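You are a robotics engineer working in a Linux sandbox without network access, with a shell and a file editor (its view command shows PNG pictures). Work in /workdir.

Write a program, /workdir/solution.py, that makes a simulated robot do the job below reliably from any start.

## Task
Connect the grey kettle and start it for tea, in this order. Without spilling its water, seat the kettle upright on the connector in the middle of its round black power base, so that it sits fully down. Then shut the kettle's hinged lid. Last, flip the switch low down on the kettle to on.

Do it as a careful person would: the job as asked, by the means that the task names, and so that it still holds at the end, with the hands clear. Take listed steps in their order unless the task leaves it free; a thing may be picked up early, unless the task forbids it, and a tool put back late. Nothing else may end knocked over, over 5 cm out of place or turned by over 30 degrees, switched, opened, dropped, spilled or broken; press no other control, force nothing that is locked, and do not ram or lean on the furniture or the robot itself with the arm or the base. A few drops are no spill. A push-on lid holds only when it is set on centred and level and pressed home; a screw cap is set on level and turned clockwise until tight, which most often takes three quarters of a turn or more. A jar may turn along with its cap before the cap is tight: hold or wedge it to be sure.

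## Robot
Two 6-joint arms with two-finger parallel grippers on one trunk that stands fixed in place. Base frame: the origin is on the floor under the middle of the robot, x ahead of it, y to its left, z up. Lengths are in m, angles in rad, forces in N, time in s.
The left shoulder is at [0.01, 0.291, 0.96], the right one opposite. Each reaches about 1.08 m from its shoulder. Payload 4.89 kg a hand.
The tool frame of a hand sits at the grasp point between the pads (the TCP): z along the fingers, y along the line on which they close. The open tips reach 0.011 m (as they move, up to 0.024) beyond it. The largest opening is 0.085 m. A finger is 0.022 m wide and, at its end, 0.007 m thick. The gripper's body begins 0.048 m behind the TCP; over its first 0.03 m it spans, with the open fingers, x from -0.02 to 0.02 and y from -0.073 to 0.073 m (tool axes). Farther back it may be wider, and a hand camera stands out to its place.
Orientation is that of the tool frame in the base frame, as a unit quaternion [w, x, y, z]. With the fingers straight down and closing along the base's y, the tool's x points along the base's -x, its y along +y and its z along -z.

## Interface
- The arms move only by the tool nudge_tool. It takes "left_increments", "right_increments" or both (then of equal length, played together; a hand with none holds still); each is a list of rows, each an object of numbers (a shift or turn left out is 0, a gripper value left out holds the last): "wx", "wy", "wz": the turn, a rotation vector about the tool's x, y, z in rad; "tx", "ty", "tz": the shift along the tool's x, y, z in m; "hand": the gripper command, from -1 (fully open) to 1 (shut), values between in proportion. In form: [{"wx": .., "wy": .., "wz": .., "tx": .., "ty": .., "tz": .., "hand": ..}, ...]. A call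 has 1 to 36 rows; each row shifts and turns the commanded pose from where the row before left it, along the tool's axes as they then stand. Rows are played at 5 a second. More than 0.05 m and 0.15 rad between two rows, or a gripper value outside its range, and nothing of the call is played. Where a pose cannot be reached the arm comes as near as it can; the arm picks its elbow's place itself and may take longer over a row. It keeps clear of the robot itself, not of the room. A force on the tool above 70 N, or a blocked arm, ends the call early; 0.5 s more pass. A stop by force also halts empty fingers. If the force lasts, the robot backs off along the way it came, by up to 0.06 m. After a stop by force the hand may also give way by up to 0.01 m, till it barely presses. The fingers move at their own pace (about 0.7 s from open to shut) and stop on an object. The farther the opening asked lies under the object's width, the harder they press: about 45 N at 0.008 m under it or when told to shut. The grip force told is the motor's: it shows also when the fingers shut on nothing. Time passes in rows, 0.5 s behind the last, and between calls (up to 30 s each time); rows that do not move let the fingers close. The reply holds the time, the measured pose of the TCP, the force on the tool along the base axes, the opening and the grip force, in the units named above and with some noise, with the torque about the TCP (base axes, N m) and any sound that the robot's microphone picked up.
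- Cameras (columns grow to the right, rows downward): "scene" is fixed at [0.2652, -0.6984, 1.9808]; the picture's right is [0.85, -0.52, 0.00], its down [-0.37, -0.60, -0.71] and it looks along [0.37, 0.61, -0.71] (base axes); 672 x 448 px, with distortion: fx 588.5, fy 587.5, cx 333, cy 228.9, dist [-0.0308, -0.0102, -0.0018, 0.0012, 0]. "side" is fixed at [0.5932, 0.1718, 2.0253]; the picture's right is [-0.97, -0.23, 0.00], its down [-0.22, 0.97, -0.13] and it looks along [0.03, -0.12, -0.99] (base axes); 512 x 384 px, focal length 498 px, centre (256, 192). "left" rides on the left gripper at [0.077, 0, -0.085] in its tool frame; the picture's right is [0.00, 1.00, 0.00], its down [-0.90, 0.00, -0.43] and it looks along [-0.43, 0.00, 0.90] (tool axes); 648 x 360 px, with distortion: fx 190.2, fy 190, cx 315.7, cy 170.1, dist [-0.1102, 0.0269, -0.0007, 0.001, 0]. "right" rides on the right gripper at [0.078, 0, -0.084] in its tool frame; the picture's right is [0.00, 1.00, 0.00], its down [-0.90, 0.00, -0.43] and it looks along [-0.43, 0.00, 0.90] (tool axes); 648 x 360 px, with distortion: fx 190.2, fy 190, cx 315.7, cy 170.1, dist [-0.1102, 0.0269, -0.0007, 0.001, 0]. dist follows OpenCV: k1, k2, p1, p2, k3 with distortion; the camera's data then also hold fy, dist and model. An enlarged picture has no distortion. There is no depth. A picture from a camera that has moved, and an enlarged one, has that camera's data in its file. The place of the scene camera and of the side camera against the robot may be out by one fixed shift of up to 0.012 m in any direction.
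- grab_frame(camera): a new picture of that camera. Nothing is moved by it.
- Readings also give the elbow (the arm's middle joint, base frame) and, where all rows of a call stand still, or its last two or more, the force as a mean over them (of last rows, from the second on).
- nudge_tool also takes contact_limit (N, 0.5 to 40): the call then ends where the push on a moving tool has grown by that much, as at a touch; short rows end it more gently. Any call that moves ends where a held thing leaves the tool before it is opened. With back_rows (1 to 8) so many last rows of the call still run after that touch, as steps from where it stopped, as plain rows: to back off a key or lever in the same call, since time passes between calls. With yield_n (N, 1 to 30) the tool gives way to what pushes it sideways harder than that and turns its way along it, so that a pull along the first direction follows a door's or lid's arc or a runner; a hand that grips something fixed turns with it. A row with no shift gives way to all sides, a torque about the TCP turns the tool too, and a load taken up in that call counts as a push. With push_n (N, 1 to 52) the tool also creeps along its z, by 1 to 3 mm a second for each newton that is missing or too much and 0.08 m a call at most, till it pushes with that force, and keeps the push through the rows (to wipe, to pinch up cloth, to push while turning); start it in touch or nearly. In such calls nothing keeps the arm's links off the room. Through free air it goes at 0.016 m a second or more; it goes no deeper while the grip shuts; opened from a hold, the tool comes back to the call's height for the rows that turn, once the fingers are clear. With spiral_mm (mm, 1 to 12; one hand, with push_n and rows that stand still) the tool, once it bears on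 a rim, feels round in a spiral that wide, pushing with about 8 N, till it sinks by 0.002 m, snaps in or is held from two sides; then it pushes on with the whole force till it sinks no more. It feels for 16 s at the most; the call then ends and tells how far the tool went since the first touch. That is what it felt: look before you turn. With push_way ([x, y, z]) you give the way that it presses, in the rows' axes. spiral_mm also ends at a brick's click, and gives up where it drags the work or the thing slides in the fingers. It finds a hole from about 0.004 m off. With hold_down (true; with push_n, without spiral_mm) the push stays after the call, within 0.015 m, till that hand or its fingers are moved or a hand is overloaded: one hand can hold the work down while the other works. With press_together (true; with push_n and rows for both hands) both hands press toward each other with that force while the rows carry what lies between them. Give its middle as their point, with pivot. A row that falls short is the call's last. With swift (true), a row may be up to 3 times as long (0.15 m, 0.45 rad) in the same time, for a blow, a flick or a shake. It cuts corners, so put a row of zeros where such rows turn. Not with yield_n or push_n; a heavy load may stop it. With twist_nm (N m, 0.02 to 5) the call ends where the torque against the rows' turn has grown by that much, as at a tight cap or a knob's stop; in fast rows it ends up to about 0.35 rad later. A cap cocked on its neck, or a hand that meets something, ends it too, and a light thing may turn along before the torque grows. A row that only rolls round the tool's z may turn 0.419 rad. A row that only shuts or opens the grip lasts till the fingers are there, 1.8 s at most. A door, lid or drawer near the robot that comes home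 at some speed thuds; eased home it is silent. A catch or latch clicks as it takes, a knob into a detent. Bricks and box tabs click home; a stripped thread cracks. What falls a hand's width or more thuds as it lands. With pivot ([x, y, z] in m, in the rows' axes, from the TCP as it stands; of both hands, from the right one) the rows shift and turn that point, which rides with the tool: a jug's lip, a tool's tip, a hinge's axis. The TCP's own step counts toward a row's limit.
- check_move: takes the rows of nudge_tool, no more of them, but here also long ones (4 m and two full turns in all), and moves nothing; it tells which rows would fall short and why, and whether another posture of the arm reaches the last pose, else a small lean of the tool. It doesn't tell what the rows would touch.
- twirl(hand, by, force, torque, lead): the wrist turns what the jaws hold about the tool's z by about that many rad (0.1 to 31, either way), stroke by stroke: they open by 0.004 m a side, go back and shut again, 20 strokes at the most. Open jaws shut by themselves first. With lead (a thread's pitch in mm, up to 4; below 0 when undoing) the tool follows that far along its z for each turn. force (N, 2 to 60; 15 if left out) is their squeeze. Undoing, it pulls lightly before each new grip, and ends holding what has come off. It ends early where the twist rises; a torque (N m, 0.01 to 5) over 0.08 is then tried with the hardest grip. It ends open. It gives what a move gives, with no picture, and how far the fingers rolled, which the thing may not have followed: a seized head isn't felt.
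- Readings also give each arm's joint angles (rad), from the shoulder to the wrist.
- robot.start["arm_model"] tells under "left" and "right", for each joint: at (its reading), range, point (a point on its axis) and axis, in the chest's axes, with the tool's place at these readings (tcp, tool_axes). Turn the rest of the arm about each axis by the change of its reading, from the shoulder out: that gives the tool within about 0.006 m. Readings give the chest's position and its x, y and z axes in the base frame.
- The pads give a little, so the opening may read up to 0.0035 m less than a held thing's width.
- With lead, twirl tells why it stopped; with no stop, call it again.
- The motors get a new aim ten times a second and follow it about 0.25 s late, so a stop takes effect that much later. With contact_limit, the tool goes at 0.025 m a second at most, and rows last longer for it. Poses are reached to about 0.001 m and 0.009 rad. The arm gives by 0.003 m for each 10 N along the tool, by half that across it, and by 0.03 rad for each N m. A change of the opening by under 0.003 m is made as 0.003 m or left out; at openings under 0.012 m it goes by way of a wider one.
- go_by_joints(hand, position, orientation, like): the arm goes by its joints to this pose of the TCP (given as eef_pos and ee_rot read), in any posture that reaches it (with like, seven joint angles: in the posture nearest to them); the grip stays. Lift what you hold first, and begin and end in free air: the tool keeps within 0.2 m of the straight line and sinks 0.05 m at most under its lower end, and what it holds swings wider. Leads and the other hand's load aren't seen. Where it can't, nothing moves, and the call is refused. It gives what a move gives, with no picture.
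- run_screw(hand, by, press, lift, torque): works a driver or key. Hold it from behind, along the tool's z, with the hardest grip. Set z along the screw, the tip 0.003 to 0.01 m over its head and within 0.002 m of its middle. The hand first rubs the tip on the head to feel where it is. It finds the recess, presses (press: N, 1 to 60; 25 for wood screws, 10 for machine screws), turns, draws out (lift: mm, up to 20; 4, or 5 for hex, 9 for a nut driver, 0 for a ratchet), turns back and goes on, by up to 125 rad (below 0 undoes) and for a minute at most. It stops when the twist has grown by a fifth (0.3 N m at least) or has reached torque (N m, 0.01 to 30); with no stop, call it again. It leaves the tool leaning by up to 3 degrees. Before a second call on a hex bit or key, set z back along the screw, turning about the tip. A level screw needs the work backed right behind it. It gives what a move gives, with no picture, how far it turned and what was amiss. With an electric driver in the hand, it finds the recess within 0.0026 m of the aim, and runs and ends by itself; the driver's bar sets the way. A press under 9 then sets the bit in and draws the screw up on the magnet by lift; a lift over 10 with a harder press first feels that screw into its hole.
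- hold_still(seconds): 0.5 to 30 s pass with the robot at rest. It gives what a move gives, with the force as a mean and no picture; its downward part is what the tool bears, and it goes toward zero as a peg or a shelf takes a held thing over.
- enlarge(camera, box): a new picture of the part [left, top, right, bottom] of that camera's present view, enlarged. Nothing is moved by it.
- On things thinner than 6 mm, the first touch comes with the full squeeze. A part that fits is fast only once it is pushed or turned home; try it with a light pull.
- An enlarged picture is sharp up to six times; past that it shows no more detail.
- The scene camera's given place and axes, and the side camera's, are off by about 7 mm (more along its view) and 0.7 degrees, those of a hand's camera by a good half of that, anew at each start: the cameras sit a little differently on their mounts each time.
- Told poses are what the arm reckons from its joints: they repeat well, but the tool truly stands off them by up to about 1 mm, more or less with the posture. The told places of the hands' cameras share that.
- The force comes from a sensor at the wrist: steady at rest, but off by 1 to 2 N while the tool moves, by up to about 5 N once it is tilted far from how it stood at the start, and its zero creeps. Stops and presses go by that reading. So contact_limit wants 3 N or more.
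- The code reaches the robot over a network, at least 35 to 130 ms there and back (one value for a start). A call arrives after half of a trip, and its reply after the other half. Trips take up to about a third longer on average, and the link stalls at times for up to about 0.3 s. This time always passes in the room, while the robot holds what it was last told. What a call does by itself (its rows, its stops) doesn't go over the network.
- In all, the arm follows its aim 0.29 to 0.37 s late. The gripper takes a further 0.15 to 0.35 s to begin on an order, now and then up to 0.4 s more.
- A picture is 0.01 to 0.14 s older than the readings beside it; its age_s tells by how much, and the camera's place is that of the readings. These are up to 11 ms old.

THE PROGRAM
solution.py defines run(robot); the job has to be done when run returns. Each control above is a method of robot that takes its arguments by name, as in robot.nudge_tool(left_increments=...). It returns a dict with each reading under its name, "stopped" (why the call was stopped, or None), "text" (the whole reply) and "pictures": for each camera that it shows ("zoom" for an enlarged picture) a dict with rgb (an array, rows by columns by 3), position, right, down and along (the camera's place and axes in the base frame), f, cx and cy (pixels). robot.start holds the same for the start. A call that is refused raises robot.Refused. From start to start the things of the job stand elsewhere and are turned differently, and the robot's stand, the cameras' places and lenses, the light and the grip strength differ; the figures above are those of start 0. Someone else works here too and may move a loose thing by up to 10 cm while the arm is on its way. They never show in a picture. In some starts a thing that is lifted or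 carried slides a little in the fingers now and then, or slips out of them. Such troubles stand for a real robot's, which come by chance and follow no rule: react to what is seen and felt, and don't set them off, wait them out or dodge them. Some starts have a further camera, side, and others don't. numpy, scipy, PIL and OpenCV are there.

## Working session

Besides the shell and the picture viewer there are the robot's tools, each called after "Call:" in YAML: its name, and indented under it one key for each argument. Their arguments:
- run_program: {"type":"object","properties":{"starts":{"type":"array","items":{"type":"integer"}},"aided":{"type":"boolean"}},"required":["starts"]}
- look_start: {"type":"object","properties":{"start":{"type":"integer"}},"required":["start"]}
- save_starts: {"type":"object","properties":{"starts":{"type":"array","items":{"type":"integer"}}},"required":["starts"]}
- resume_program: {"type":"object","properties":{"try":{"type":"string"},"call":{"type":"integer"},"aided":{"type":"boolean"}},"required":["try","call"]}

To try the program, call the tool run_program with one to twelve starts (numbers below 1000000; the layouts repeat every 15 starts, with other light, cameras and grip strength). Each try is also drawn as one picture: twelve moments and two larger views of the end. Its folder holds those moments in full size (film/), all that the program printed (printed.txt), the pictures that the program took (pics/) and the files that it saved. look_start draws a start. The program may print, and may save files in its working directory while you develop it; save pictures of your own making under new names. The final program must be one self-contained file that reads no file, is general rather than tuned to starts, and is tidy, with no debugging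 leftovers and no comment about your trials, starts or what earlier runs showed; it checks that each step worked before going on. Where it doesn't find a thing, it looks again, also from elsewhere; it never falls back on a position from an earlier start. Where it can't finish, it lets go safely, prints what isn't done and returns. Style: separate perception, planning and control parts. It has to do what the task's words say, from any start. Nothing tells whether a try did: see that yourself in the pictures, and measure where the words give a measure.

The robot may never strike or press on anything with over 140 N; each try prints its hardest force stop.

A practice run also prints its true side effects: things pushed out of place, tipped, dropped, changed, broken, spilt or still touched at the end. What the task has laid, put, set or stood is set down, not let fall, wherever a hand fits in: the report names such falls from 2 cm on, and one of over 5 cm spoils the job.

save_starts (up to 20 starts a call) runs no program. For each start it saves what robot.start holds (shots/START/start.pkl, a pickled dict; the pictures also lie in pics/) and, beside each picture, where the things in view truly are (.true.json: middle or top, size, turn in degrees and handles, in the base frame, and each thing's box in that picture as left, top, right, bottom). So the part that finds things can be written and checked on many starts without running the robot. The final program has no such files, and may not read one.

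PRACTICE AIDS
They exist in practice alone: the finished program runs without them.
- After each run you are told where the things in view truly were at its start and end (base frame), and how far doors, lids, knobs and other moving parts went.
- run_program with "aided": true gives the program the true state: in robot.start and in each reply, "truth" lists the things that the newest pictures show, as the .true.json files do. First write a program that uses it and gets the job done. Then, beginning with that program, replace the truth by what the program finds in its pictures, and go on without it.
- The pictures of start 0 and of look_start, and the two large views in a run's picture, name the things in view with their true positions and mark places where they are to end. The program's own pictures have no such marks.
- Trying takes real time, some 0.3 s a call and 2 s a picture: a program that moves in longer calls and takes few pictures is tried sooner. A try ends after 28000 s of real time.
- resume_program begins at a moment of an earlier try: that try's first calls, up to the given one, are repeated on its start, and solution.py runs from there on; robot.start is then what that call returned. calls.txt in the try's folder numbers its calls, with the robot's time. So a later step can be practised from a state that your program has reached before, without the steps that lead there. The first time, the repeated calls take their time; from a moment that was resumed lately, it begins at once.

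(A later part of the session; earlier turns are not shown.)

```bash
cd /workdir/src && cat c_plan.py d_ctl.py
```

```text
# ------------------------------------------------------------------------------------------------
# Planning
# ------------------------------------------------------------------------------------------------

UPPER_ARM, FOREARM = 0.425, 0.392
WRIST_BEHIND_TCP, WRIST_LINK, WRIST_ASIDE = 0.242, 0.100, 0.134
ARM_REACH, ROLL_RANGE = 0.805, rad(171)
FINGERTIP = np.array([0.011, 0.0, 0.0235])  # the edge of the shut tips that leads when they lean
RIM = WORKTOP + BASE_HEIGHT
LOW_CARRY, HIGH_CARRY, SKIMMING = WORKTOP + 0.022, RIM + 0.017, RIM + 0.006  # heights of the kettle's foot
TRAVEL_HEIGHT = WORKTOP + 0.43

# How the fingers sit in the handle: the TCP's place in the kettle's x and z, the roll and the opening.
Hold = namedtuple("Hold", "out height roll opening")
LOOSE = Hold(0.1236, 0.138, rad(70), 0.056)
SNUG = Hold(0.1212, 0.1362, rad(53), 0.050)
IN_HANDLE, BEFORE_HANDLE, SIGHTING = 0.012, -0.042, -0.106  # how deep the TCP is past the handle's plane


def leaning(position, heading, tilt, roll=0.0):
    """The tool pose that leans by tilt from straight down, pointing toward heading."""
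    axes = yawed(heading) @ rotation([0, -tilt, 0]) @ np.diag([-1.0, 1.0, -1.0]) @ yawed(roll)
    return np.array(position, float), axes


def touching(point, heading, tilt):
    """The tool pose that has its shut fingertips at the point."""
    return compose(leaning(point, heading, tilt), (-FINGERTIP, np.eye(3)))


def hooking(kettle, hold, depth=IN_HANDLE, swing=0.0):
    """The tool pose with one finger through the handle from the side, or drawn back from there."""
    x = np.array([np.cos(hold.roll), 0.0, np.sin(hold.roll)])
    z = np.array([0.0, 1.0, 0.0])
    axes = rotation([-rad(6), 0, 0]) @ np.c_[x, np.cross(z, x), z]
    position = np.array([hold.out, 0.0, hold.height]) + depth * axes[:, 2]
    return compose(pose_of(kettle), (position, yawed(swing) @ axes))


def hooked_yaw(tool):
    """The yaw of a kettle that hangs square on the finger."""
    return np.arctan2(tool[1][Y, 2], tool[1][X, 2]) - np.pi / 2


def carrying(state, held):
    """The tool pose that has the held kettle's foot at the state's place.

    The hand is headed for the state's yaw, however the kettle has swivelled. It levels the kettle
    only by rolling about the finger: any other tilt would just make it swivel on."""
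    axes = hooking(state, SNUG)[1]
    axes = axes @ yawed(np.cross(axes @ held[1][:, 2], UP) @ axes[:, 2])
    return state[:3] - axes @ held[0], axes


def way_in(kettle):
    """From high up to where the fingers point at the handle and the camera sees it."""
    position, axes = hooking(kettle, LOOSE, SIGHTING)
    return [(np.r_[position[:2], TRAVEL_HEIGHT], axes), (position, axes)]


def way_out(kettle):
    """From the loose hold out of the handle and back toward the robot, with the wrist swung in."""
    clear = hooking(kettle, LOOSE, BEFORE_HANDLE, swing=rad(12))
    beside = shifted(clear, [-0.08, -0.025, 0.04])
    above = np.array([min(beside[0][X], 0.7), beside[0][Y], TRAVEL_HEIGHT])
    return [clear, beside, (above, clear[1])]


def pickup_yaw(y):
    """The kettle's yaw at which the hooking wrist stays between the robot's shoulder and its mast."""
    yaws = rad(np.arange(-155, -99))
    wrist = y + SNUG.out * np.sin(yaws) - (WRIST_BEHIND_TCP + 0.1) * np.cos(yaws)
    return yaws[np.argmin(np.abs(wrist - 0.135))]


def in_lane(x, y, lane):
    """The kettle's state there whose yaw leaves most room to the handle and to the wrist, and the handle's room."""
    yaws = rad(np.arange(-152, -123))
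    handle_room = y + 0.128 * np.sin(yaws) - 0.012 - lane.right
    wrist_room = lane.left - (y + SNUG.out * np.sin(yaws) - WRIST_BEHIND_TCP * np.cos(yaws) + 0.065)
    best = np.argmax(np.minimum(np.maximum(handle_room, 0.01), wrist_room) + 0.1 * handle_room)
    return upright(x, y, SEAT, yaws[best]), handle_room[best]


def beside_dish(base, lane):
    """Where the foot can come down right of the base's middle, to skim back and push the cord off the dish."""
    states = [in_lane(base[X], base[Y] - aside, lane) for aside in np.arange(0.04, 0.0, -0.004)]
    return next((state for state, room in states if room > 0.018), states[-1][0])


def parking_place(kettle, room):
    """The nearest state in which the kettle can be turned freely and then hooked."""
    x = np.clip(kettle[X], max(room.front + 0.10, 0.485), max(room.front + 0.15, 0.485))
    y = np.clip(kettle[Y], -0.06, room.wall - 0.42)
    return upright(x, y, WORKTOP, pickup_yaw(y), kettle[LID])


def carry_route(start, goal, room):
    """The kettle's states along the free front strip and up the lane. It rises only near the base."""
    strip = min(start[X], room.front + 0.145)
    corner_yaw = pickup_yaw(goal[Y] - 0.085)

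    def state(x, y, yaw):
        return upright(x, y, np.interp(goal[X] - x, (0.21, 0.31), (HIGH_CARRY, LOW_CARRY)), yaw)

    def steps(first, last):
        return np.linspace(first, last, int(abs(last - first) / 0.13) + 2)

    across = steps(start[Y], goal[Y])
    turning = (strip, min(strip + 0.15, goal[X]))
    return ([state(strip, y, yaw) for y, yaw in zip(across, np.linspace(start[YAW], corner_yaw, len(across)))]
            + [state(x, goal[Y], np.interp(x, turning, (corner_yaw, goal[YAW]))) for x in steps(strip, goal[X])[1:]])


def pinching(axis, heading, height=0.0, out=0.0):
    """The tool pose that pinches the handle's top corner from above, pointing toward the axis."""
    position = np.array([axis[X], axis[Y], WORKTOP + 0.172 + height]) - (0.118 + out) * unit(heading)
    return leaning(position, heading, rad(18))


class Reach:
    """Which poses an arm can take without stretching out or meeting the wall."""

    def __init__(self, shoulder, room):
        self.shoulder, self.room = shoulder, room
        self.side = np.sign(shoulder[Y])

    def bearing(self, pose):
        """The direction of the arm's upright plane."""
        wrist = pose[0] - WRIST_BEHIND_TCP * pose[1][:, 2] - self.shoulder
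        aside = WRIST_ASIDE / max(np.hypot(wrist[X], wrist[Y]), WRIST_ASIDE)
        return np.arctan2(wrist[Y], wrist[X]) + self.side * np.arcsin(aside)

    def allows(self, pose, flipped=False):
        forward, normal = unit(self.bearing(pose)), unit(self.bearing(pose) + np.pi / 2)
        link = np.cross(pose[1][:, 2], normal) * (1 if flipped else -1)
        forearm_end = (pose[0] - WRIST_BEHIND_TCP * pose[1][:, 2] + WRIST_LINK * link / np.linalg.norm(link)
                       + self.side * WRIST_ASIDE * normal) - self.shoulder
        span = np.linalg.norm(forearm_end)
        if span > ARM_REACH:
            return False
        rise = (np.arctan2(forearm_end[Z], forearm_end @ forward)
                + np.arccos(min(1.0, (UPPER_ARM ** 2 + span ** 2 - FOREARM ** 2) / (2 * UPPER_ARM * span))))
        elbow = UPPER_ARM * np.cos(rise) * forward
        return self.shoulder[Y] + max(forearm_end[Y], elbow[Y]) < self.room.wall - 0.07

    def can_hook(self, kettle):
        parked = parking_place(kettle, self.room)
        return (apart(kettle, parked) < 0.03 and -rad(18) < wrap(kettle[YAW] - parked[YAW]) < rad(10)
                and all(self.allows(pose, flipped=True) for pose in way_in(kettle)))

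    def least_tilt(self, pose_at, tilt):
        """The least tilt, from the given one up, at which pose_at(tilt) is in reach."""
        tilts = tilt + rad(np.arange(0, 21, 2))
        return next((tilt for tilt in tilts if self.allows(pose_at(tilt))), tilts[-1])

    def facing(self, target, tilt, distance):
        """The tool pose whose camera sees the target from the front, clear of the fingers."""
        def pose_at(tilt):
            return compose(leaning(target, 0.0, tilt), (np.array([-0.03, 0.0, 0.085 - distance]), np.eye(3)))

        return pose_at(self.least_tilt(pose_at, tilt))

    def switching(self, kettle):
        """The poses over and at the switch: steep and from the right, so that the forearm clears the toaster."""
        heading = max(wrap(kettle[YAW] + SWITCH_BEARING + np.pi) + rad(20), rad(-8))
        above = paddle_top(kettle) + [-0.06, 0.0, 0.18]
        tilt = self.least_tilt(lambda tilt: touching(above, heading, tilt), rad(20))
        return touching(above, heading, tilt), touching(paddle_top(kettle), heading, tilt)


# The tool's heading where it comes down beside the lid, where it grips and where it lets go.
Turn = namedtuple("Turn", "descent start end")
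HIGH_HOVER, LOW_HOVER, HOVER_OUT = 0.18, 0.06, 0.012


def turn_stroke(kettle, goal, turn):
    """The tool's poses while it turns the kettle and, early in the stroke, slides it to the goal."""
    count = int(max(abs(turn.end - turn.start) / rad(5), apart(kettle, goal) / 0.004)) + 4
    shares = np.linspace(0, 1, count)
    slid = np.minimum(1, shares * max(1, abs(turn.end - turn.start) / rad(60)))
    return [pinching(kettle + s * (goal - kettle), turn.start + share * (turn.end - turn.start))
            for share, s in zip(shares, slid)]


def orbit(kettle, turn):
    """The tool's poses low round the lid, from where it came down to over the handle."""
    headings = np.linspace(turn.descent, turn.start, int(abs(turn.descent - turn.start) / rad(15)) + 2)
    return [pinching(kettle, heading, LOW_HOVER, HOVER_OUT) for heading in headings]


def plan_turn(kettle, goal, reach):
    """A turn to the goal within the arm's reach and its roll joint's range, or None."""
    end = wrap(goal[YAW] + np.pi)
    nearest = end + wrap(kettle[YAW] + np.pi - end)
    for heading in (nearest, nearest - 2 * np.pi * np.sign(nearest - end)):
        bearing = reach.bearing(pinching(kettle, heading))
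        start = np.clip(heading, bearing - ROLL_RANGE, bearing + ROLL_RANGE)
        if abs(start - heading) > rad(10):
            continue
        for descent in start + np.sign(end - start) * rad(np.arange(0, 121, 15)):
            turn = Turn(descent, start, end)
            poses = [pinching(kettle, descent, HIGH_HOVER, HOVER_OUT)] + orbit(kettle, turn) + turn_stroke(kettle, goal, turn)
            if all(reach.allows(pose) for pose in poses):
                return turn
    return None


# ------------------------------------------------------------------------------------------------
# Control
# ------------------------------------------------------------------------------------------------

ROW_TIME, MAX_ROWS = 0.2, 36
GIVE_PER_NEWTON, GIVE_PER_NEWTON_METRE = 0.00017, 0.028
WIDE_BOX = [170, 5, 462, 240]

# The wrist works pointing down, or flipped so that the tool lies level under the forearm.
# It changes between the two high up, near the robot: (pose, joint angles near that posture).
POINTING = leaning((0.34, 0.10, WORKTOP + 0.48), 0.0, rad(18)), [0.6, -0.3, 0.0, 1.4, 1.4, 1.7, 0.6]
FLIPPED = hooking(upright(0.49, 0.15, WORKTOP + 0.34, rad(-135)), LOOSE), [0.0, -0.4, 0.0, 1.5, -0.4, -0.8, -0.6]


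def read_pose(reply, side):
    w, x, y, z = reply[side + "_ee_rot"]
    return np.array(reply[side + "_eef_pos"], float), Rotation.from_quat([x, y, z, w]).as_matrix()


def eased(start, end, speed):
    """Poses from start to end, one for each row, that set off and arrive softly."""
    shift, turn = end[0] - start[0], rotation_vector(start[1].T @ end[1])
    count = int(max(np.linalg.norm(shift) / speed, np.linalg.norm(turn) / min(0.7, 10 * speed)) / ROW_TIME) + 3
    pace = np.minimum(np.minimum(np.arange(1, count + 1), np.arange(count, 0, -1)), 3)
    return [(start[0] + share * shift, start[1] @ rotation(share * turn)) for share in np.cumsum(pace) / pace.sum()]


class Arm:
    """One arm: its last readings, and the pose that its rows have commanded so far (aim)."""

    def __init__(self, robot, side):
        self.robot, self.side, self.flipped = robot, side, False
        self.clicks = 0
        self.unloaded = None  # round a carry: the empty hand's force and torque, in the tool's axes
        start = robot.start
        first_joint = np.array(start["arm_model"][side]["point"][0])
        self.shoulder = np.array(start["chest position"]) + first_joint @ np.array(start["chest axes"])
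        self.read(start)
        self.aim = self.pose

    def read(self, reply):
        self.pose = read_pose(reply, self.side)
        self.wrench = np.array([reply[self.side + "_contact_force"], reply[self.side + "_wrist_torque"]], float)
        self.clicks += "click" in str(reply.get("heard"))
        self.opening = reply[self.side + "_width"]
        self.joints = reply[self.side + "_joint angles"]

    def tare(self):
        self.rest(1.0)
        self.unloaded = self.wrench @ self.pose[1]

    def load(self):
        """The force and the torque that have come onto the hand since it was tared."""
        return np.zeros((2, 3)) if self.unloaded is None else self.wrench - self.unloaded @ self.pose[1].T

    def forget_aim(self):
        """A stop makes the pose of that moment the commanded one, and a load sags the arm from there."""
        force, torque = self.load()
        self.aim = self.pose[0] - GIVE_PER_NEWTON * force, rotation(-GIVE_PER_NEWTON_METRE * torque) @ self.pose[1]

    def play(self, aims, opening=None, touch=None):
        """Command the poses, one a row. Returns whether the arm got to the last."""
        options = {} if touch is None else {"contact_limit": touch}
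        for first in range(0, len(aims), MAX_ROWS):
            rows = []
            for aim in aims[first:first + MAX_ROWS]:
                shift, turn = compose(inverse(self.aim), aim)
                rows.append(dict(zip(("tx", "ty", "tz", "wx", "wy", "wz"), map(float, np.r_[shift, rotation_vector(turn)]))))
                self.aim = aim
            if opening is not None:
                rows[0]["hand"] = float(1 - 2 * opening / FULL_OPENING)
            reply = self.robot.nudge_tool(**{self.side + "_increments": rows}, **options)
            self.read(reply)
            if reply["stopped"] or np.linalg.norm(self.aim[0] - self.pose[0]) > 0.015:
                self.forget_aim()
                return False
        return True

    def move(self, *poses, speed=0.2, exact=False, **options):
        """Go through the poses. An exact move makes up for how far the arm now sags under its aim."""
        sag = compose(inverse(self.pose), self.aim)
        aims = [self.aim]
        for pose in poses:
            aims += eased(aims[-1], compose(pose, sag) if exact else pose, speed)
        return self.play(aims[1:], **options)

    def withdraw(self, *poses):
        """Leave by way of the poses, going on after a stop."""
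        for pose in poses:
            any(self.move(pose, speed=0.12) for _ in range(3))

    def grip(self, opening):
        self.play([self.aim], opening=opening)

    def rest(self, seconds=0.5):
        self.read(self.robot.hold_still(seconds=seconds))

    def swing(self, pose, heading):
        """Go to a downward pose, rolling the way that keeps the last joint within its range."""
        now = np.sign(self.shoulder[Y]) * (self.joints[-1] - self.joints[0])
        shares = np.linspace(0, 1, int(abs(heading - now) / rad(100)) + 2)[1:-1]
        between = [leaning(self.pose[0] + s * (pose[0] - self.pose[0]), now + s * (heading - now), 0.0) for s in shares]
        return self.move(*between, pose)

    def set_wrist(self, flipped):
        """From high up, change between the wrist's two postures."""
        if flipped == self.flipped:
            return
        self.move((FLIPPED if self.flipped else POINTING)[0])
        (position, axes), like = FLIPPED if flipped else POINTING
        x, y, z, w = map(float, Rotation.from_matrix(axes).as_quat())
        self.read(self.robot.go_by_joints(hand=self.side, position=position.tolist(), orientation=[w, x, y, z], like=like))
        self.aim, self.flipped = self.pose, self.joints[-2] < 0


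class Eye:
    """The camera on an arm."""

    def __init__(self, robot, arm):
        self.robot, self.arm, self.mount = robot, arm, np.zeros(6)
        self.lens = robot.start["pictures"][arm.side]
        axes = np.array([self.lens[name] for name in ("right", "down", "along")]).T
        self.in_tool = compose(inverse(arm.pose), (np.array(self.lens["position"]), axes))

    def box_round(self, points):
        origin, axes = compose(self.arm.pose, self.in_tool)
        local = (points - origin) @ axes
        slopes = np.clip(local[:, :2] / np.maximum(local[:, 2:], 0.01), -1.4, 1.4)
        k1, k2 = self.lens["dist"][:2] if "dist" in self.lens else (0.0, 0.0)
        square = (slopes ** 2).sum(axis=1, keepdims=True)
        pixels = self.lens["f"] * slopes * (1 + k1 * square + k2 * square ** 2) + [self.lens["cx"], self.lens["cy"]]
        limit = [self.lens["rgb"].shape[1], WIDE_BOX[3]]
        low = np.clip(pixels.min(axis=0) - 14, 0, np.subtract(limit, 60))
        high = np.clip(pixels.max(axis=0) + 14, low + 60, limit)
        return [int(value) for value in np.r_[low, high]]

    def look(self, model=None, state=None):
        """A view of all that the fingers leave free, or one enlarged round a thing."""
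        self.arm.rest()
        box = WIDE_BOX if model is None else self.box_round(np.vstack(model.pieces(state)))
        picture = self.robot.enlarge(camera=self.arm.side, box=box)["pictures"]["zoom"]
        return View(picture, self.arm.pose, self.arm.opening, self.mount)
```

```bash
cd /workdir/src && cat e_job.py z_dev.py; cat /workdir/lg.sh
```

```text
# ------------------------------------------------------------------------------------------------
# The job
# ------------------------------------------------------------------------------------------------

# Places for the left hand to look from: TCP (x, y, height over the worktop), heading, tilt, roll.
FRONT_STATIONS = [((0.34, 0.10, 0.48), 0, 18, 0), ((0.45, 0.22, 0.48), -60, 20, 0), ((0.40, 0.03, 0.44), 45, 30, 0)]
LANE_STATIONS = [((0.66, 0.20, 0.44), 0, 20, 0), ((0.60, 0.20, 0.44), 0, 28, 80)]
OTHER_STATIONS = [((0.52, 0.05, 0.46), 20, 35, 0), ((0.42, 0.05, 0.48), -40, 15, 0), ((0.55, 0.26, 0.46), -10, 25, 0)]
# The right hand watches the carried kettle from the first on the front strip and from the second in the lane.
WATCH_STATIONS = [((0.56, -0.14, 0.47), 90, 20, 0), ((0.58, 0.04, 0.48), 30, 35, 0)]

HANGS_FREE, RESTS = 9.0, 3.5  # what the hand bears of the kettle, in N


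class Setback(Exception):
    """A step did not work. The hands are free and high up, so it can be tried again."""


class Stuck(Exception):
    """The hand cannot move on without dragging the kettle along."""


def go_to_station(arm, station):
    position, heading, tilt, roll = station
    pose = leaning(np.add(position, WORKTOP * UP), rad(heading), rad(tilt), rad(roll))
    if np.linalg.norm(pose[0] - arm.aim[0]) + np.linalg.norm(pose[1] - arm.aim[1]) > 0.001:
        arm.swing(pose, rad(heading - roll))


class Job:
    def __init__(self, robot):
        self.left, self.right = Arm(robot, "left"), Arm(robot, "right")
        self.eye, self.watcher = Eye(robot, self.left), Eye(robot, self.right)
        self.room = self.reach = self.lane = self.base = self.kettle = None
        self.held = None  # while the kettle hangs on the left hand: its pose in the tool's frame

    # Looking

    def views_from(self, stations, eye):
        self.left.set_wrist(flipped=False)
        views = []
        for place in stations:
            go_to_station(eye.arm, place)
            views.append(eye.look())
        return views

    def park(self, arm):
        y = -0.5 if arm is self.right else min(0.32, self.room.wall - 0.25)
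        arm.swing(leaning((0.3, y, WORKTOP + 0.46), 0.0, 0.0), 0.0)

    def survey(self):
        """Calibrate the cameras, measure the worktop's edges and take a first look for the kettle."""
        self.park(self.right)
        views = self.views_from(LANE_STATIONS + FRONT_STATIONS[::-1], self.eye)
        self.eye.mount, agreeing = calibrate(views, [])
        if agreeing < 80:
            views = self.views_from(OTHER_STATIONS, self.eye) + views
            self.eye.mount, agreeing = calibrate(views, [])
        self.room = next(filter(None, map(measure_room, views[::-1])), None)
        if agreeing < 30 or self.room is None:
            self.room = None
            raise Setback("the worktop was not made out")
        self.reach = Reach(self.left.shoulder, self.room)
        self.park(self.left)
        self.watcher.mount, _ = calibrate(self.views_from(WATCH_STATIONS[::-1], self.watcher), views)
        self.park(self.right)
        kettle, quality = search_kettle(views[-3:])
        self.kettle = kettle if quality > GOOD_FIT else None

    def find_kettle(self):
        for stations in (FRONT_STATIONS, OTHER_STATIONS):
            views = self.views_from(stations, self.eye)
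            kettle, quality = search_kettle(views)
            if quality < GOOD_FIT or kettle[X] > self.room.front + 0.25:
                kettle, quality = fit(KETTLE, kettle, FLOATING, views, (0.02, 0.014, 0.010, 0.006, 0.004, 0.0025))
            if quality > GOOD_FIT:
                return kettle
        raise Setback("the kettle was not found")

    def find_base(self):
        for stations in (LANE_STATIONS, OTHER_STATIONS):
            base, _ = search_base(self.views_from(stations, self.eye))
            position, axes = self.reach.facing(base[:3], rad(27), 0.5)
            self.left.move((np.r_[position[:2], max(position[Z], WORKTOP + 0.39)], axes))
            base, quality = fit(BASE, base, (X, Y), [self.eye.look(BASE, base)])
            if quality > GOOD_FIT:
                self.base, self.lane = base, measure_lane(self.eye.look(), base)
                return
        raise Setback("the power base was not found")

    def check_kettle(self, expected):
        """Measure the kettle again from where the hand is. Returns whether it is about there."""
        kettle, quality = track_kettle([self.eye.look(KETTLE, expected)], expected)
        self.kettle = kettle if quality > GOOD_FIT else None
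        return self.kettle is not None

    def still_there(self, kettle):
        """Whether the kettle is seen to stand as it did."""
        seen, quality = track_kettle([self.eye.look(KETTLE, kettle)], kettle)
        return quality > GOOD_FIT and apart(seen, kettle) < 0.006 and abs(wrap(seen[YAW] - kettle[YAW])) < rad(4.5)

    def inspect(self):
        """Measure the kettle in the lane, with its tilt and its lid, from high and from low."""
        self.left.set_wrist(flipped=False)
        expected, views = self.kettle, []
        for tilt, distance in ((35, 0.50), (58, 0.46)):
            self.left.move(self.reach.facing(on_kettle(expected, 0.13 * UP), rad(tilt), distance))
            views.append(self.eye.look(KETTLE, expected))
        kettle, quality = track_kettle(views, expected, FLOATING + (LID,))
        self.kettle = kettle if quality > GOOD_FIT else None
        if self.kettle is None:
            raise Setback("the kettle is not where it was put")
        return views

    # Turning the kettle where it stands

    def turn_kettle(self):
        goal = parking_place(self.kettle, self.room)
        for arm in (self.left, self.right):
            reach = Reach(arm.shoulder, self.room)
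            if plan_turn(self.kettle, goal, reach):
                break
        else:
            raise Setback("the kettle's handle is out of reach")
        self.left.set_wrist(flipped=False)
        if arm is self.right:
            self.park(self.left)
        try:
            self.pinch_and_turn(arm, reach, goal)
        finally:
            if arm is self.right:
                self.kettle = None
                self.park(arm)

    def pinch_and_turn(self, arm, reach, goal):
        def confirm():
            seen = self.kettle
            if arm is self.left and not (self.check_kettle(seen) and apart(self.kettle, seen) < 0.015):
                raise Setback("the kettle has moved")

        turn = plan_turn(self.kettle, goal, reach)
        hover = pinching(self.kettle, turn.descent, HIGH_HOVER, HOVER_OUT)
        arm.swing(hover, turn.descent)
        arm.grip(0.056)
        confirm()
        descent = [hover] + orbit(self.kettle, turn)
        try:
            if not arm.move(*descent[1:], speed=0.12):
                raise Setback("the hand was stopped on its way to the handle")
            confirm()
            self.pinch(arm, turn)
        except Setback:
            self.kettle = None
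            arm.move(*descent[::-1], speed=0.12, opening=0.056)
            raise
        offset = arm.pose[0] - pinching(self.kettle, turn.start)[0]
        stroke = [shifted(pose, offset * (1 - i / 8) * (i < 8)) for i, pose in enumerate(turn_stroke(self.kettle, goal, turn))]
        turned = arm.play(stroke, touch=25)
        arm.grip(0.056)
        outward = -HOVER_OUT * arm.pose[1][:, 2] * [1, 1, 0] / np.sin(rad(18))
        arm.move(shifted(arm.pose, LOW_HOVER * UP + outward), shifted(arm.pose, HIGH_HOVER * UP + outward), speed=0.12)
        self.kettle = None
        if turned and arm is self.left:
            self.check_kettle(goal)

    def pinch(self, arm, turn):
        position = pinching(self.kettle, self.kettle[YAW] + np.pi)[0]
        pose = position, pinching(self.kettle, turn.start)[1]
        if not (arm.move(shifted(pose, 0.045 * UP)) and arm.move(pose, touch=6)):
            raise Setback("the fingers met something over the handle")
        arm.grip(0.0)
        if not 0.015 < arm.opening < 0.034:
            arm.grip(0.056)
            raise Setback("the fingers missed the handle")

    # Carrying the kettle

    def hook(self, from_base):
        """Put a finger through the handle and lift the kettle a little."""
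        arm, kettle = self.left, self.kettle
        arm.set_wrist(flipped=True)
        arm.grip(LOOSE.opening)
        approach = way_out(kettle)[::-1] if from_base else way_in(kettle)
        arrived = arm.move(*approach, speed=0.15)
        if arrived and not from_base:
            arrived = self.still_there(kettle) and arm.move(hooking(kettle, LOOSE, BEFORE_HANDLE), exact=True, touch=8)
        if not (arrived and arm.move(hooking(kettle, LOOSE), exact=True, touch=5)):
            self.kettle = None
            arm.withdraw(*approach[::-1])
            raise Setback("the finger did not get through the handle")
        go_to_station(self.right, WATCH_STATIONS[from_base])
        arm.tare()
        arm.move(hooking(kettle, SNUG), speed=0.03, opening=SNUG.opening)
        self.held = compose(inverse(arm.pose), pose_of(kettle))
        height = HIGH_CARRY if from_base else LOW_CARRY
        arm.move(shifted(arm.aim, (max(height - kettle[Z], 0.01) + 0.006) * UP), speed=0.03)
        self.check_hold(height)

    def hanging(self):
        return state_of(compose(self.left.pose, self.held), self.kettle[LID])

    def weight(self):
        """What the hand bears of the hanging kettle. The torque tells it more steadily than the force does."""
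        lever = np.cross(UP, on_kettle(self.hanging(), BALANCE_POINT) - self.left.pose[0])
        return self.left.load()[1] @ lever / (lever @ lever)

    def watch(self):
        """Measure with both hands' cameras how the kettle sits on the finger."""
        go_to_station(self.right, WATCH_STATIONS[int(self.hanging()[X] > self.room.front + 0.22)])
        views = [eye.look(KETTLE, self.hanging()) for eye in (self.eye, self.watcher)]
        seen, quality = track_hanging(views, self.hanging())
        if quality > GOOD_FIT + 0.07 and np.linalg.norm(on_kettle(seen, BEND) - self.left.pose[0]) < 0.055:
            self.held = compose(inverse(self.left.pose), pose_of(seen))

    def check_hold(self, height):
        """Make sure that the kettle hangs upright at that height, and put it right if it has slid."""
        for _ in range(4):
            self.watch()
            x, y, z = self.hanging()[:3]
            free = self.weight() > HANGS_FREE
            pose = carrying(upright(x, y, height if free else max(height, z + 0.008), hooked_yaw(self.left.pose)), self.held)
            if free and np.linalg.norm(pose[0] - self.left.pose[0]) < 0.005:
                return
            self.left.move(pose, speed=0.03, exact=True)
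        if self.weight() < RESTS:
            self.let_go()
            raise Setback("the kettle is not on the hand")

    def carry_to(self, state, speed=0.05):
        """Returns whether the kettle got there."""
        for _ in range(3):
            arrived = self.left.move(carrying(state, self.held), speed=speed, exact=True, touch=20)
            self.check_hold(state[Z])
            if arrived:
                return True
        return False

    def sink(self, floor):
        """Go down in small steps till the kettle rests, or should have met the floor. Returns its state."""
        arm = self.left
        while -arm.load()[0, Z] > RESTS and self.hanging()[Z] > floor - 0.012:
            if not arm.move(shifted(arm.aim, -0.0025 * UP)) and self.weight() > HANGS_FREE:
                break
        self.watch()
        return self.hanging()

    def lower_into_dish(self, goal, beside):
        """Returns whether the kettle came to rest on the dish's floor. If not, it hangs over the base again."""
        height = HIGH_CARRY if beside is None else SKIMMING
        if beside is not None and self.carry_to(at_height(beside, HIGH_CARRY), speed=0.02):
            self.carry_to(at_height(beside, SKIMMING), speed=0.02)
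        for _ in range(3):
            if apart(self.hanging(), goal) > 0.003:
                self.carry_to(at_height(goal, height), speed=0.02)
        if is_seated(self.sink(SEAT), goal, tilt=rad(1.5)):
            return True
        self.left.move(shifted(self.left.aim, 0.02 * UP), speed=0.02)
        self.check_hold(HIGH_CARRY)
        return False

    def let_go(self):
        """Take the finger out of the resting kettle's handle, giving way where it rubs, and go up."""
        arm, yaw = self.left, hooked_yaw(self.left.pose)
        kettle = upright(*(on_kettle(self.hanging(), BEND) - yawed(yaw) @ BEND), yaw)
        self.held = self.kettle = None
        self.park(self.right)
        for _ in range(10):
            if not arm.move(hooking(kettle, LOOSE), speed=0.02, exact=True, opening=LOOSE.opening):
                continue
            push = arm.load()[0]
            clear, beside, above = way_out(kettle)
            if np.linalg.norm(push) > 3.5:
                kettle[:3] += 0.003 * push / np.linalg.norm(push)
            elif arm.move(clear, beside, touch=5):
                arm.unloaded = None
                arm.withdraw(above)
                return
            else:
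                kettle[Z] -= 0.003
        raise Stuck("the finger does not come out of the handle")

    def set_down(self):
        for _ in range(3):
            if -self.left.load()[0, Z] > RESTS:
                self.sink(WORKTOP)
        self.let_go()

    def put_back(self, route):
        """Carry the kettle back along its route and stand it on the worktop."""
        all(self.carry_to(state) for state in route[::-1])
        self.set_down()

    def carry_to_base(self):
        self.find_base()
        goal, _ = in_lane(self.base[X], self.base[Y], self.lane)
        self.hook(from_base=False)
        route = carry_route(self.kettle, goal, self.room)
        for done, state in enumerate(route):
            if not self.carry_to(state) or abs(wrap(self.hanging()[YAW] - state[YAW])) > rad(16):
                self.put_back(route[:max(done, 1)])
                raise Setback("the kettle slid too far or met something on its way")
        beside = beside_dish(self.base, self.lane)
        if not any(self.lower_into_dish(goal, way) for way in (None, beside, beside, None)):
            self.put_back(route)
            raise Setback("the kettle did not go down into the base")
        seated = self.hanging()
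        self.let_go()
        self.kettle = seated

    def carry_off_base(self):
        start = self.kettle
        self.hook(from_base=True)
        self.put_back(carry_route(parking_place(start, self.room), start, self.room))

    # The three steps; each returns whether its result was seen, and is repeated if it was not

    def seat_kettle(self):
        if self.room is None:
            self.survey()
        if self.kettle is None:
            self.kettle = self.find_kettle()
        if self.base is None or apart(self.kettle, self.base) > 0.17:
            if not self.reach.can_hook(self.kettle):
                self.turn_kettle()
                return False
            self.carry_to_base()
        self.inspect()
        if is_seated(self.kettle, self.base):
            return True
        self.carry_off_base()
        return False

    def shut_lid(self, force):
        arm = self.left
        arm.grip(0.0)
        if self.kettle is None:
            self.kettle = self.find_kettle()
            self.inspect()
        tilt = self.reach.least_tilt(lambda tilt: touching(knob_top(self.kettle) + 0.03 * UP, 0.0, tilt), rad(52))
        if self.kettle[LID] > rad(20):
            knob, outward = knob_top(self.kettle), unit(self.kettle[YAW])
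            before = touching(knob + 0.03 * outward, 0.0, tilt)
            arm.move(before)
            arm.move(shifted(before, -0.075 * outward), touch=12)
            arm.rest(1.5)
            arm.move(shifted(before, 0.03 * UP))
            self.inspect()
        if self.kettle[LID] < rad(20):
            knob = touching(knob_top(self.kettle), 0.0, tilt)
            arm.move(shifted(knob, 0.05 * UP), shifted(knob, 0.008 * UP))
            arm.move(shifted(knob, -0.018 * UP), speed=0.007, touch=force)
            arm.move(shifted(knob, 0.05 * UP), speed=0.1)
            self.inspect()
        return lid_is_shut(self.kettle)

    def switch_on(self, force):
        arm = self.left
        if self.kettle is None:
            self.kettle = self.find_kettle()
            self.inspect()
        above, paddle = self.reach.switching(self.kettle)
        if arm.move(above, shifted(paddle, 0.05 * UP), shifted(paddle, 0.012 * UP), speed=0.15):
            arm.move(shifted(paddle, -(0.008 + 0.0002 * force) * UP), speed=0.01, touch=force)
        arm.withdraw(shifted(paddle, 0.05 * UP), above)
        return any([lamp_is_lit(view, self.kettle) for view in self.inspect()])

    def clear_hands(self):
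        if self.held is not None:
            self.set_down()
        if not self.left.flipped:
            self.left.swing(POINTING[0], 0.0)


def attempt(tries):
    """Run the tries in turn till one reports success."""
    for one_try in tries:
        try:
            if one_try():
                return True
        except Setback as setback:
            print("Setback:", setback)
    return False


def run(robot):
    job = Job(robot)
    steps = [("seat the kettle on its base", [job.seat_kettle] * 12),
             ("shut the lid", [lambda force=force: job.shut_lid(force) for force in (20, 30, 40, 40)]),
             ("switch the kettle on", [lambda force=force: job.switch_on(force) for force in (18, 24, 32)])]
    try:
        try:
            while steps and attempt(steps[0][1]):
                steps.pop(0)
        except robot.Refused as refusal:
            print("The robot refused a move:", refusal)
        job.clear_hands()
    except (Stuck, robot.Refused) as trouble:
        print("The hand is not clear:", trouble)
    print("Not done: " + "; ".join(name for name, _ in steps) if steps else "The kettle is seated, shut and on.")


# ---- dev wrapper
import pickle, time
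_run = run
def run(robot):
    TT = {}; DATA = []; clock = [0.0]
    def tk():
        if 'kettle' not in TT: return None
        A=[[0.0315,0,0.098],[0.1248,0,0.113]];B=[TT['kettle']['centre'],TT['kettle']['handles'][0]]
        if 'kettle lid' in TT: A.append([0.0615,0,0.199]);B.append(TT['kettle lid']['pivot'])
        if 'kettle switch' in TT: A.append([0.036,-0.0624,0.022]);B.append(TT['kettle switch']['pivot'])
        A=np.array(A);B=np.array(B)
        R=yawed(rad(TT['kettle']['yaw'])) if len(A)<3 else Rotation.align_vectors(B-B.mean(0),A-A.mean(0))[0].as_matrix()
        return state_of((B.mean(0)-R@A.mean(0),R),rad(TT.get('kettle lid',{}).get('now',82)))
    def fs(s): return 'None' if s is None else '[%.1f %.1f %.1f|%.1f %.1f %.1f|%.1f]'%(*(s[:3]*1e3),*np.degrees([wrap(s[3]),*s[4:]]))
    def err(s): 
        t=tk(); return '' if s is None or t is None else ' err'+fs(s-t)
    log=open('log.txt','w')
    def P(*a): print('%5.1f'%clock[0],*a,file=log,flush=True)
    class R:
        Refused=robot.Refused; start=robot.start
        def __getattr__(s,n):
            def f(**k):
                r=getattr(robot,n)(**k); clock[0]=r.get('t',clock[0])
                new={t['name']:t for t in r.get('truth',[])}
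                if 'kettle' in new: TT.pop('kettle lid',0); TT.pop('kettle switch',0)
                TT.update(new)
                if r.get('stopped'): P('   stop:',r['stopped'][:100],'F',r.get('left_contact_force'))
                for l in r['text'].split('\n'):
                    if any(w in l for w in('sound','short','heard','click','thud')): P('   text:',l[:160])
                return r
            return f
    G=globals(); JOB=[]
    def LOAD():
        j=JOB[0]; return ' w%.1f F%s tw%.1f o%.1f'%(j.weight(),j.left.load()[0].round(1),np.degrees(wrap(j.hanging()[YAW]-hooked_yaw(j.left.pose))),j.left.opening*1e3)+' b%s'%(np.round(np.array(TT.get('kettle base',{}).get('centre',[0,0])[:2])*1e3).astype(int))
    _look=Eye.look
    def look(s,*a,**k):
        v=_look(s,*a,**k); DATA.append(dict(pic=dict(rgb=v.rgb.astype(np.uint8),position=v.told_origin,right=v.told_axes[0],down=v.told_axes[1],along=v.told_axes[2],f=v.f,cx=v.centre[0],cy=v.centre[1]),tool=v.tool,side=s.arm.side,left=JOB[0].left.pose,opening=s.arm.opening,mount=s.mount,truth=tk(),tag=stack[-1],t=clock[0],expect=a[1] if a else None,base=TT.get('kettle base',{}).get('centre'))); v.n=len(DATA)-1; return v
    Eye.look=look; stack=['']; depth=[0]
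    def wrapf(n,show):
        f=G[n]
        def g(*a,**k):
            depth[0]+=1; r=f(*a,**k); depth[0]-=1
            if not depth[0]: P('  ',n,show(r,a))
            return r
        G[n]=g
    kq=lambda r,a:fs(r[0])+' q%.2f'%r[1]+err(r[0])+' #%d'%(len(DATA)-1)
    bq=lambda r,a:'%s q%.2f err %s'%((r[0][:2]*1e3).round(1),r[1],((r[0][:2]-TT['kettle base']['centre'][:2])*1e3).round(1) if 'kettle base' in TT else '')
    wrapf('search_kettle',kq); wrapf('track_kettle',kq); wrapf('track_hanging',lambda r,a:kq(r,a)+LOAD()); wrapf('search_base',bq); wrapf('fit',lambda r,a:bq(r,a) if a[0] is BASE else kq(r,a))
    wrapf('calibrate',lambda r,a:'%s n%d'%((r[0]*1e3).round(1),r[1])); wrapf('measure_room',lambda r,a:np.round(r,3) if r else r); wrapf('measure_lane',lambda r,a:np.round(r,3))
    wrapf('beside_dish',lambda r,a:fs(r)); wrapf('plan_turn',lambda r,a:r and np.degrees(r).round()); wrapf('lamp_is_lit',lambda r,a:r)
    for n in [n for n in vars(Job) if not n.startswith('_') and n not in('hanging','carry_to','views_from','weight','twist','steer')]:
        def mk(n,f):
            def g(s,*a,**k):
                stack.append(n); JOB[:]=[s]
                if n not in('watch','check_hold','check_kettle','still_there','sink','set_down','carry_along','seat_kettle','pinch','park','turn_kettle'): P(n)
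                try: r=f(s,*a,**k)
                except Setback as e: P('   !!',n,e); raise
                finally: stack.pop()
                if n=='let_go': P('   left at',fs(tk()))
                if n=='pinch': P('   width',a[0].opening)
                return r
            return g
        setattr(Job,n,mk(n,getattr(Job,n)))
    try: _run(R())
    finally: pickle.dump(DATA,open('data.pkl','wb'))
#!/bin/sh
# lg.sh RUN FROM TO
sed -n "/$2/,/${3:-zzzz}/p" /workdir/runs/$1/log.txt | sed 's/track_hanging/TH/; s/|8[0-9.]*\]/]/; s/|0\.[0-9]\]/]/; s/stopped in row//; s/(left hand): //; s/; the commanded.* F/ F/' | cut -c1-160
```

```bash
cd /workdir/runs; ls | tail -30 | tr '\n' ' '; echo; for r in 029* 030*; do echo "== $r"; ls $r | head -3 | tr '\n' ' '; done; for d in 030*/ ; do f=$d/log.txt; [ -f $f ] && sed -n '/shut_lid/,$p' $f | cut -c1-170; done | head -90
```

```text
024_start143 024_start144 024_start146 025_start135 025_start142 025_start144 025_start146 026_start135 026_start142 026_start144 026_start147 026_start148 026_start149 026_start156 027_start152 027_start157 027_start161 028_start152 028_start157 028_start161 029_start160 029_start162 029_start164 029_start165 029_start171 029_start172 030_start160 030_start172 030_start175 030_start187 
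== 029_start160
calls.txt data.pkl film == 029_start162
calls.txt data.pkl film == 029_start164
calls.txt data.pkl film == 029_start165
calls.txt data.pkl film == 029_start171
calls.txt data.pkl film == 029_start172
calls.txt data.pkl film == 030_start160
calls.txt data.pkl film == 030_start172
calls.txt data.pkl film == 030_start175
calls.txt data.pkl film == 030_start187
calls.txt data.pkl film 315.1 shut_lid
327.1 inspect
333.6    track_kettle [971.0 216.9 917.6|-136.2 -0.2 -0.3|2.6] q0.78 err[-1.5 -0.4 1.4|-0.4 -0.3 -0.3|-0.3] #68
342.1    stop: stopped in row 19 (left hand): the force on the tool changed by as much as was asked; the commanded  F [0.8, -0.5, 1.5]
342.1    text: heard: click
343.9 inspect
350.5    track_kettle [971.6 217.1 916.7|-136.1 -0.1 -0.2|0.5] q0.78 err[-0.8 -0.2 0.6|-0.3 -0.2 -0.1|0.5] #70
350.5 switch_on
359.3    text: heard: click
363.2 inspect
369.9    track_kettle [971.6 216.8 916.7|-136.0 -0.2 -0.2|0.5] q0.76 err[-0.8 -0.5 0.6|-0.3 -0.3 -0.2|0.5] #72
369.9    lamp_is_lit True
369.9    lamp_is_lit True
369.9 clear_hands
284.4 shut_lid
296.9 inspect
303.6    track_kettle [958.7 248.8 916.5|-130.4 -0.4 -0.4|3.7] q0.82 err[2.6 -2.6 0.6|-1.0 -0.3 -0.4|0.8] #58
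312.7    stop: stopped in row 21 (left hand): the force on the tool changed by as much as was asked; the commanded  F [-0.8, 0.7, 1.6]
312.7    text: heard: click
314.5 inspect
321.6    track_kettle [958.7 249.0 916.3|-130.1 -0.4 -0.5|1.0] q0.81 err[2.6 -2.3 0.3|-0.8 -0.3 -0.5|1.0] #60
321.6 switch_on
330.4    text: heard: click
334.5 inspect
341.5    track_kettle [958.9 248.9 916.5|-129.8 -0.4 -0.7|1.0] q0.81 err[2.8 -2.4 0.5|-0.5 -0.3 -0.7|1.0] #62
341.5    lamp_is_lit True
341.5    lamp_is_lit True
341.5 clear_hands
280.6 shut_lid
292.3 inspect
298.5    track_kettle [974.3 214.7 916.6|-148.8 -0.1 -0.2|3.1] q0.83 err[-0.2 -0.8 0.5|-0.5 -0.0 -0.2|0.2] #60
307.1    stop: stopped in row 20 (left hand): the force on the tool changed by as much as was asked; the commanded  F [0.0, 2.4, 3.8]
307.1    text: heard: click
308.8 inspect
315.4    track_kettle [974.4 214.7 916.5|-148.8 -0.2 -0.2|0.5] q0.84 err[0.2 -1.0 0.5|-0.4 -0.3 -0.2|0.5] #62
315.4 switch_on
324.1    text: heard: click
328.0 inspect
334.5    track_kettle [974.8 214.4 916.2|-148.6 -0.3 -0.2|0.9] q0.81 err[0.6 -1.3 0.2|-0.2 -0.4 -0.2|0.9] #64
334.5    lamp_is_lit True
334.5    lamp_is_lit True
334.5 clear_hands
622.8 shut_lid
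635.3 inspect
641.7    track_kettle [960.3 251.7 915.8|-132.2 -0.3 -0.3|3.7] q0.78 err[0.6 -1.0 -0.3|-0.7 -0.5 -0.3|0.8] #150
651.0    stop: stopped in row 21 (left hand): the force on the tool changed by as much as was asked; the commanded  F [-2.5, -2.1, 5.4]
651.0    text: heard: click
652.8 inspect
659.4    track_kettle [960.6 251.8 915.5|-132.1 -0.4 -0.3|1.1] q0.83 err[1.0 -0.9 -0.5|-0.6 -0.5 -0.3|1.1] #152
659.4 switch_on
668.2    text: heard: click
672.3 inspect
679.2    track_kettle [960.5 251.7 915.9|-131.9 -0.4 -0.3|1.0] q0.80 err[0.9 -1.0 -0.2|-0.4 -0.5 -0.4|1.0] #154
679.2    lamp_is_lit True
679.2    lamp_is_lit True
679.2 clear_hands
```

```bash
cd /workdir/runs; for d in 02[2-9]*/ 030*/ ; do f=$d/log.txt; [ -f $f ] && { echo -n "$d: "; grep -E "shut_lid|switch_on|heard|inspect" $f | sed -E 's/^ *[0-9.]+ +//; s/text: heard: //' | cut -c1-12 | tr '\n' ','; echo; }; done | cut -c1-200
```

```text
024_start135/: 
024_start137/: 
024_start142/: 
024_start143/: 
024_start144/: 
024_start146/: 
025_start135/: 
025_start142/: 
025_start144/: 
025_start146/: 
026_start135/: 
026_start142/: 
026_start144/: 
026_start147/: 
026_start148/: 
026_start149/: 
026_start156/: 
027_start152/: 
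027_start157/: 
027_start161/: 
028_start152/: inspect,shut_lid,inspect,click,inspect,switch_on,click,inspect,
028_start157/: inspect,shut_lid,inspect,click,inspect,switch_on,inspect,switch_on,inspect,click,switch_on,inspect,
028_start161/: inspect,shut_lid,inspect,click,inspect,switch_on,click,inspect,
029_start160/: inspect,inspect,inspect,shut_lid,inspect,click,inspect,switch_on,click,inspect,
029_start162/: inspect,shut_lid,inspect,click,inspect,switch_on,click,inspect,
029_start164/: inspect,shut_lid,inspect,click,inspect,switch_on,click,inspect,
029_start165/: inspect,shut_lid,inspect,click,inspect,switch_on,click,inspect,
029_start171/: inspect,shut_lid,inspect,click,inspect,switch_on,click,inspect,
029_start172/: inspect,inspect,shut_lid,inspect,click,inspect,switch_on,click,inspect,
030_start160/: inspect,shut_lid,inspect,click,inspect,switch_on,click,inspect,
030_start172/: inspect,shut_lid,inspect,click,inspect,switch_on,click,inspect,
030_start175/: inspect,shut_lid,inspect,click,inspect,switch_on,click,inspect,
030_start187/: inspect,shut_lid,inspect,click,inspect,switch_on,click,inspect,
```

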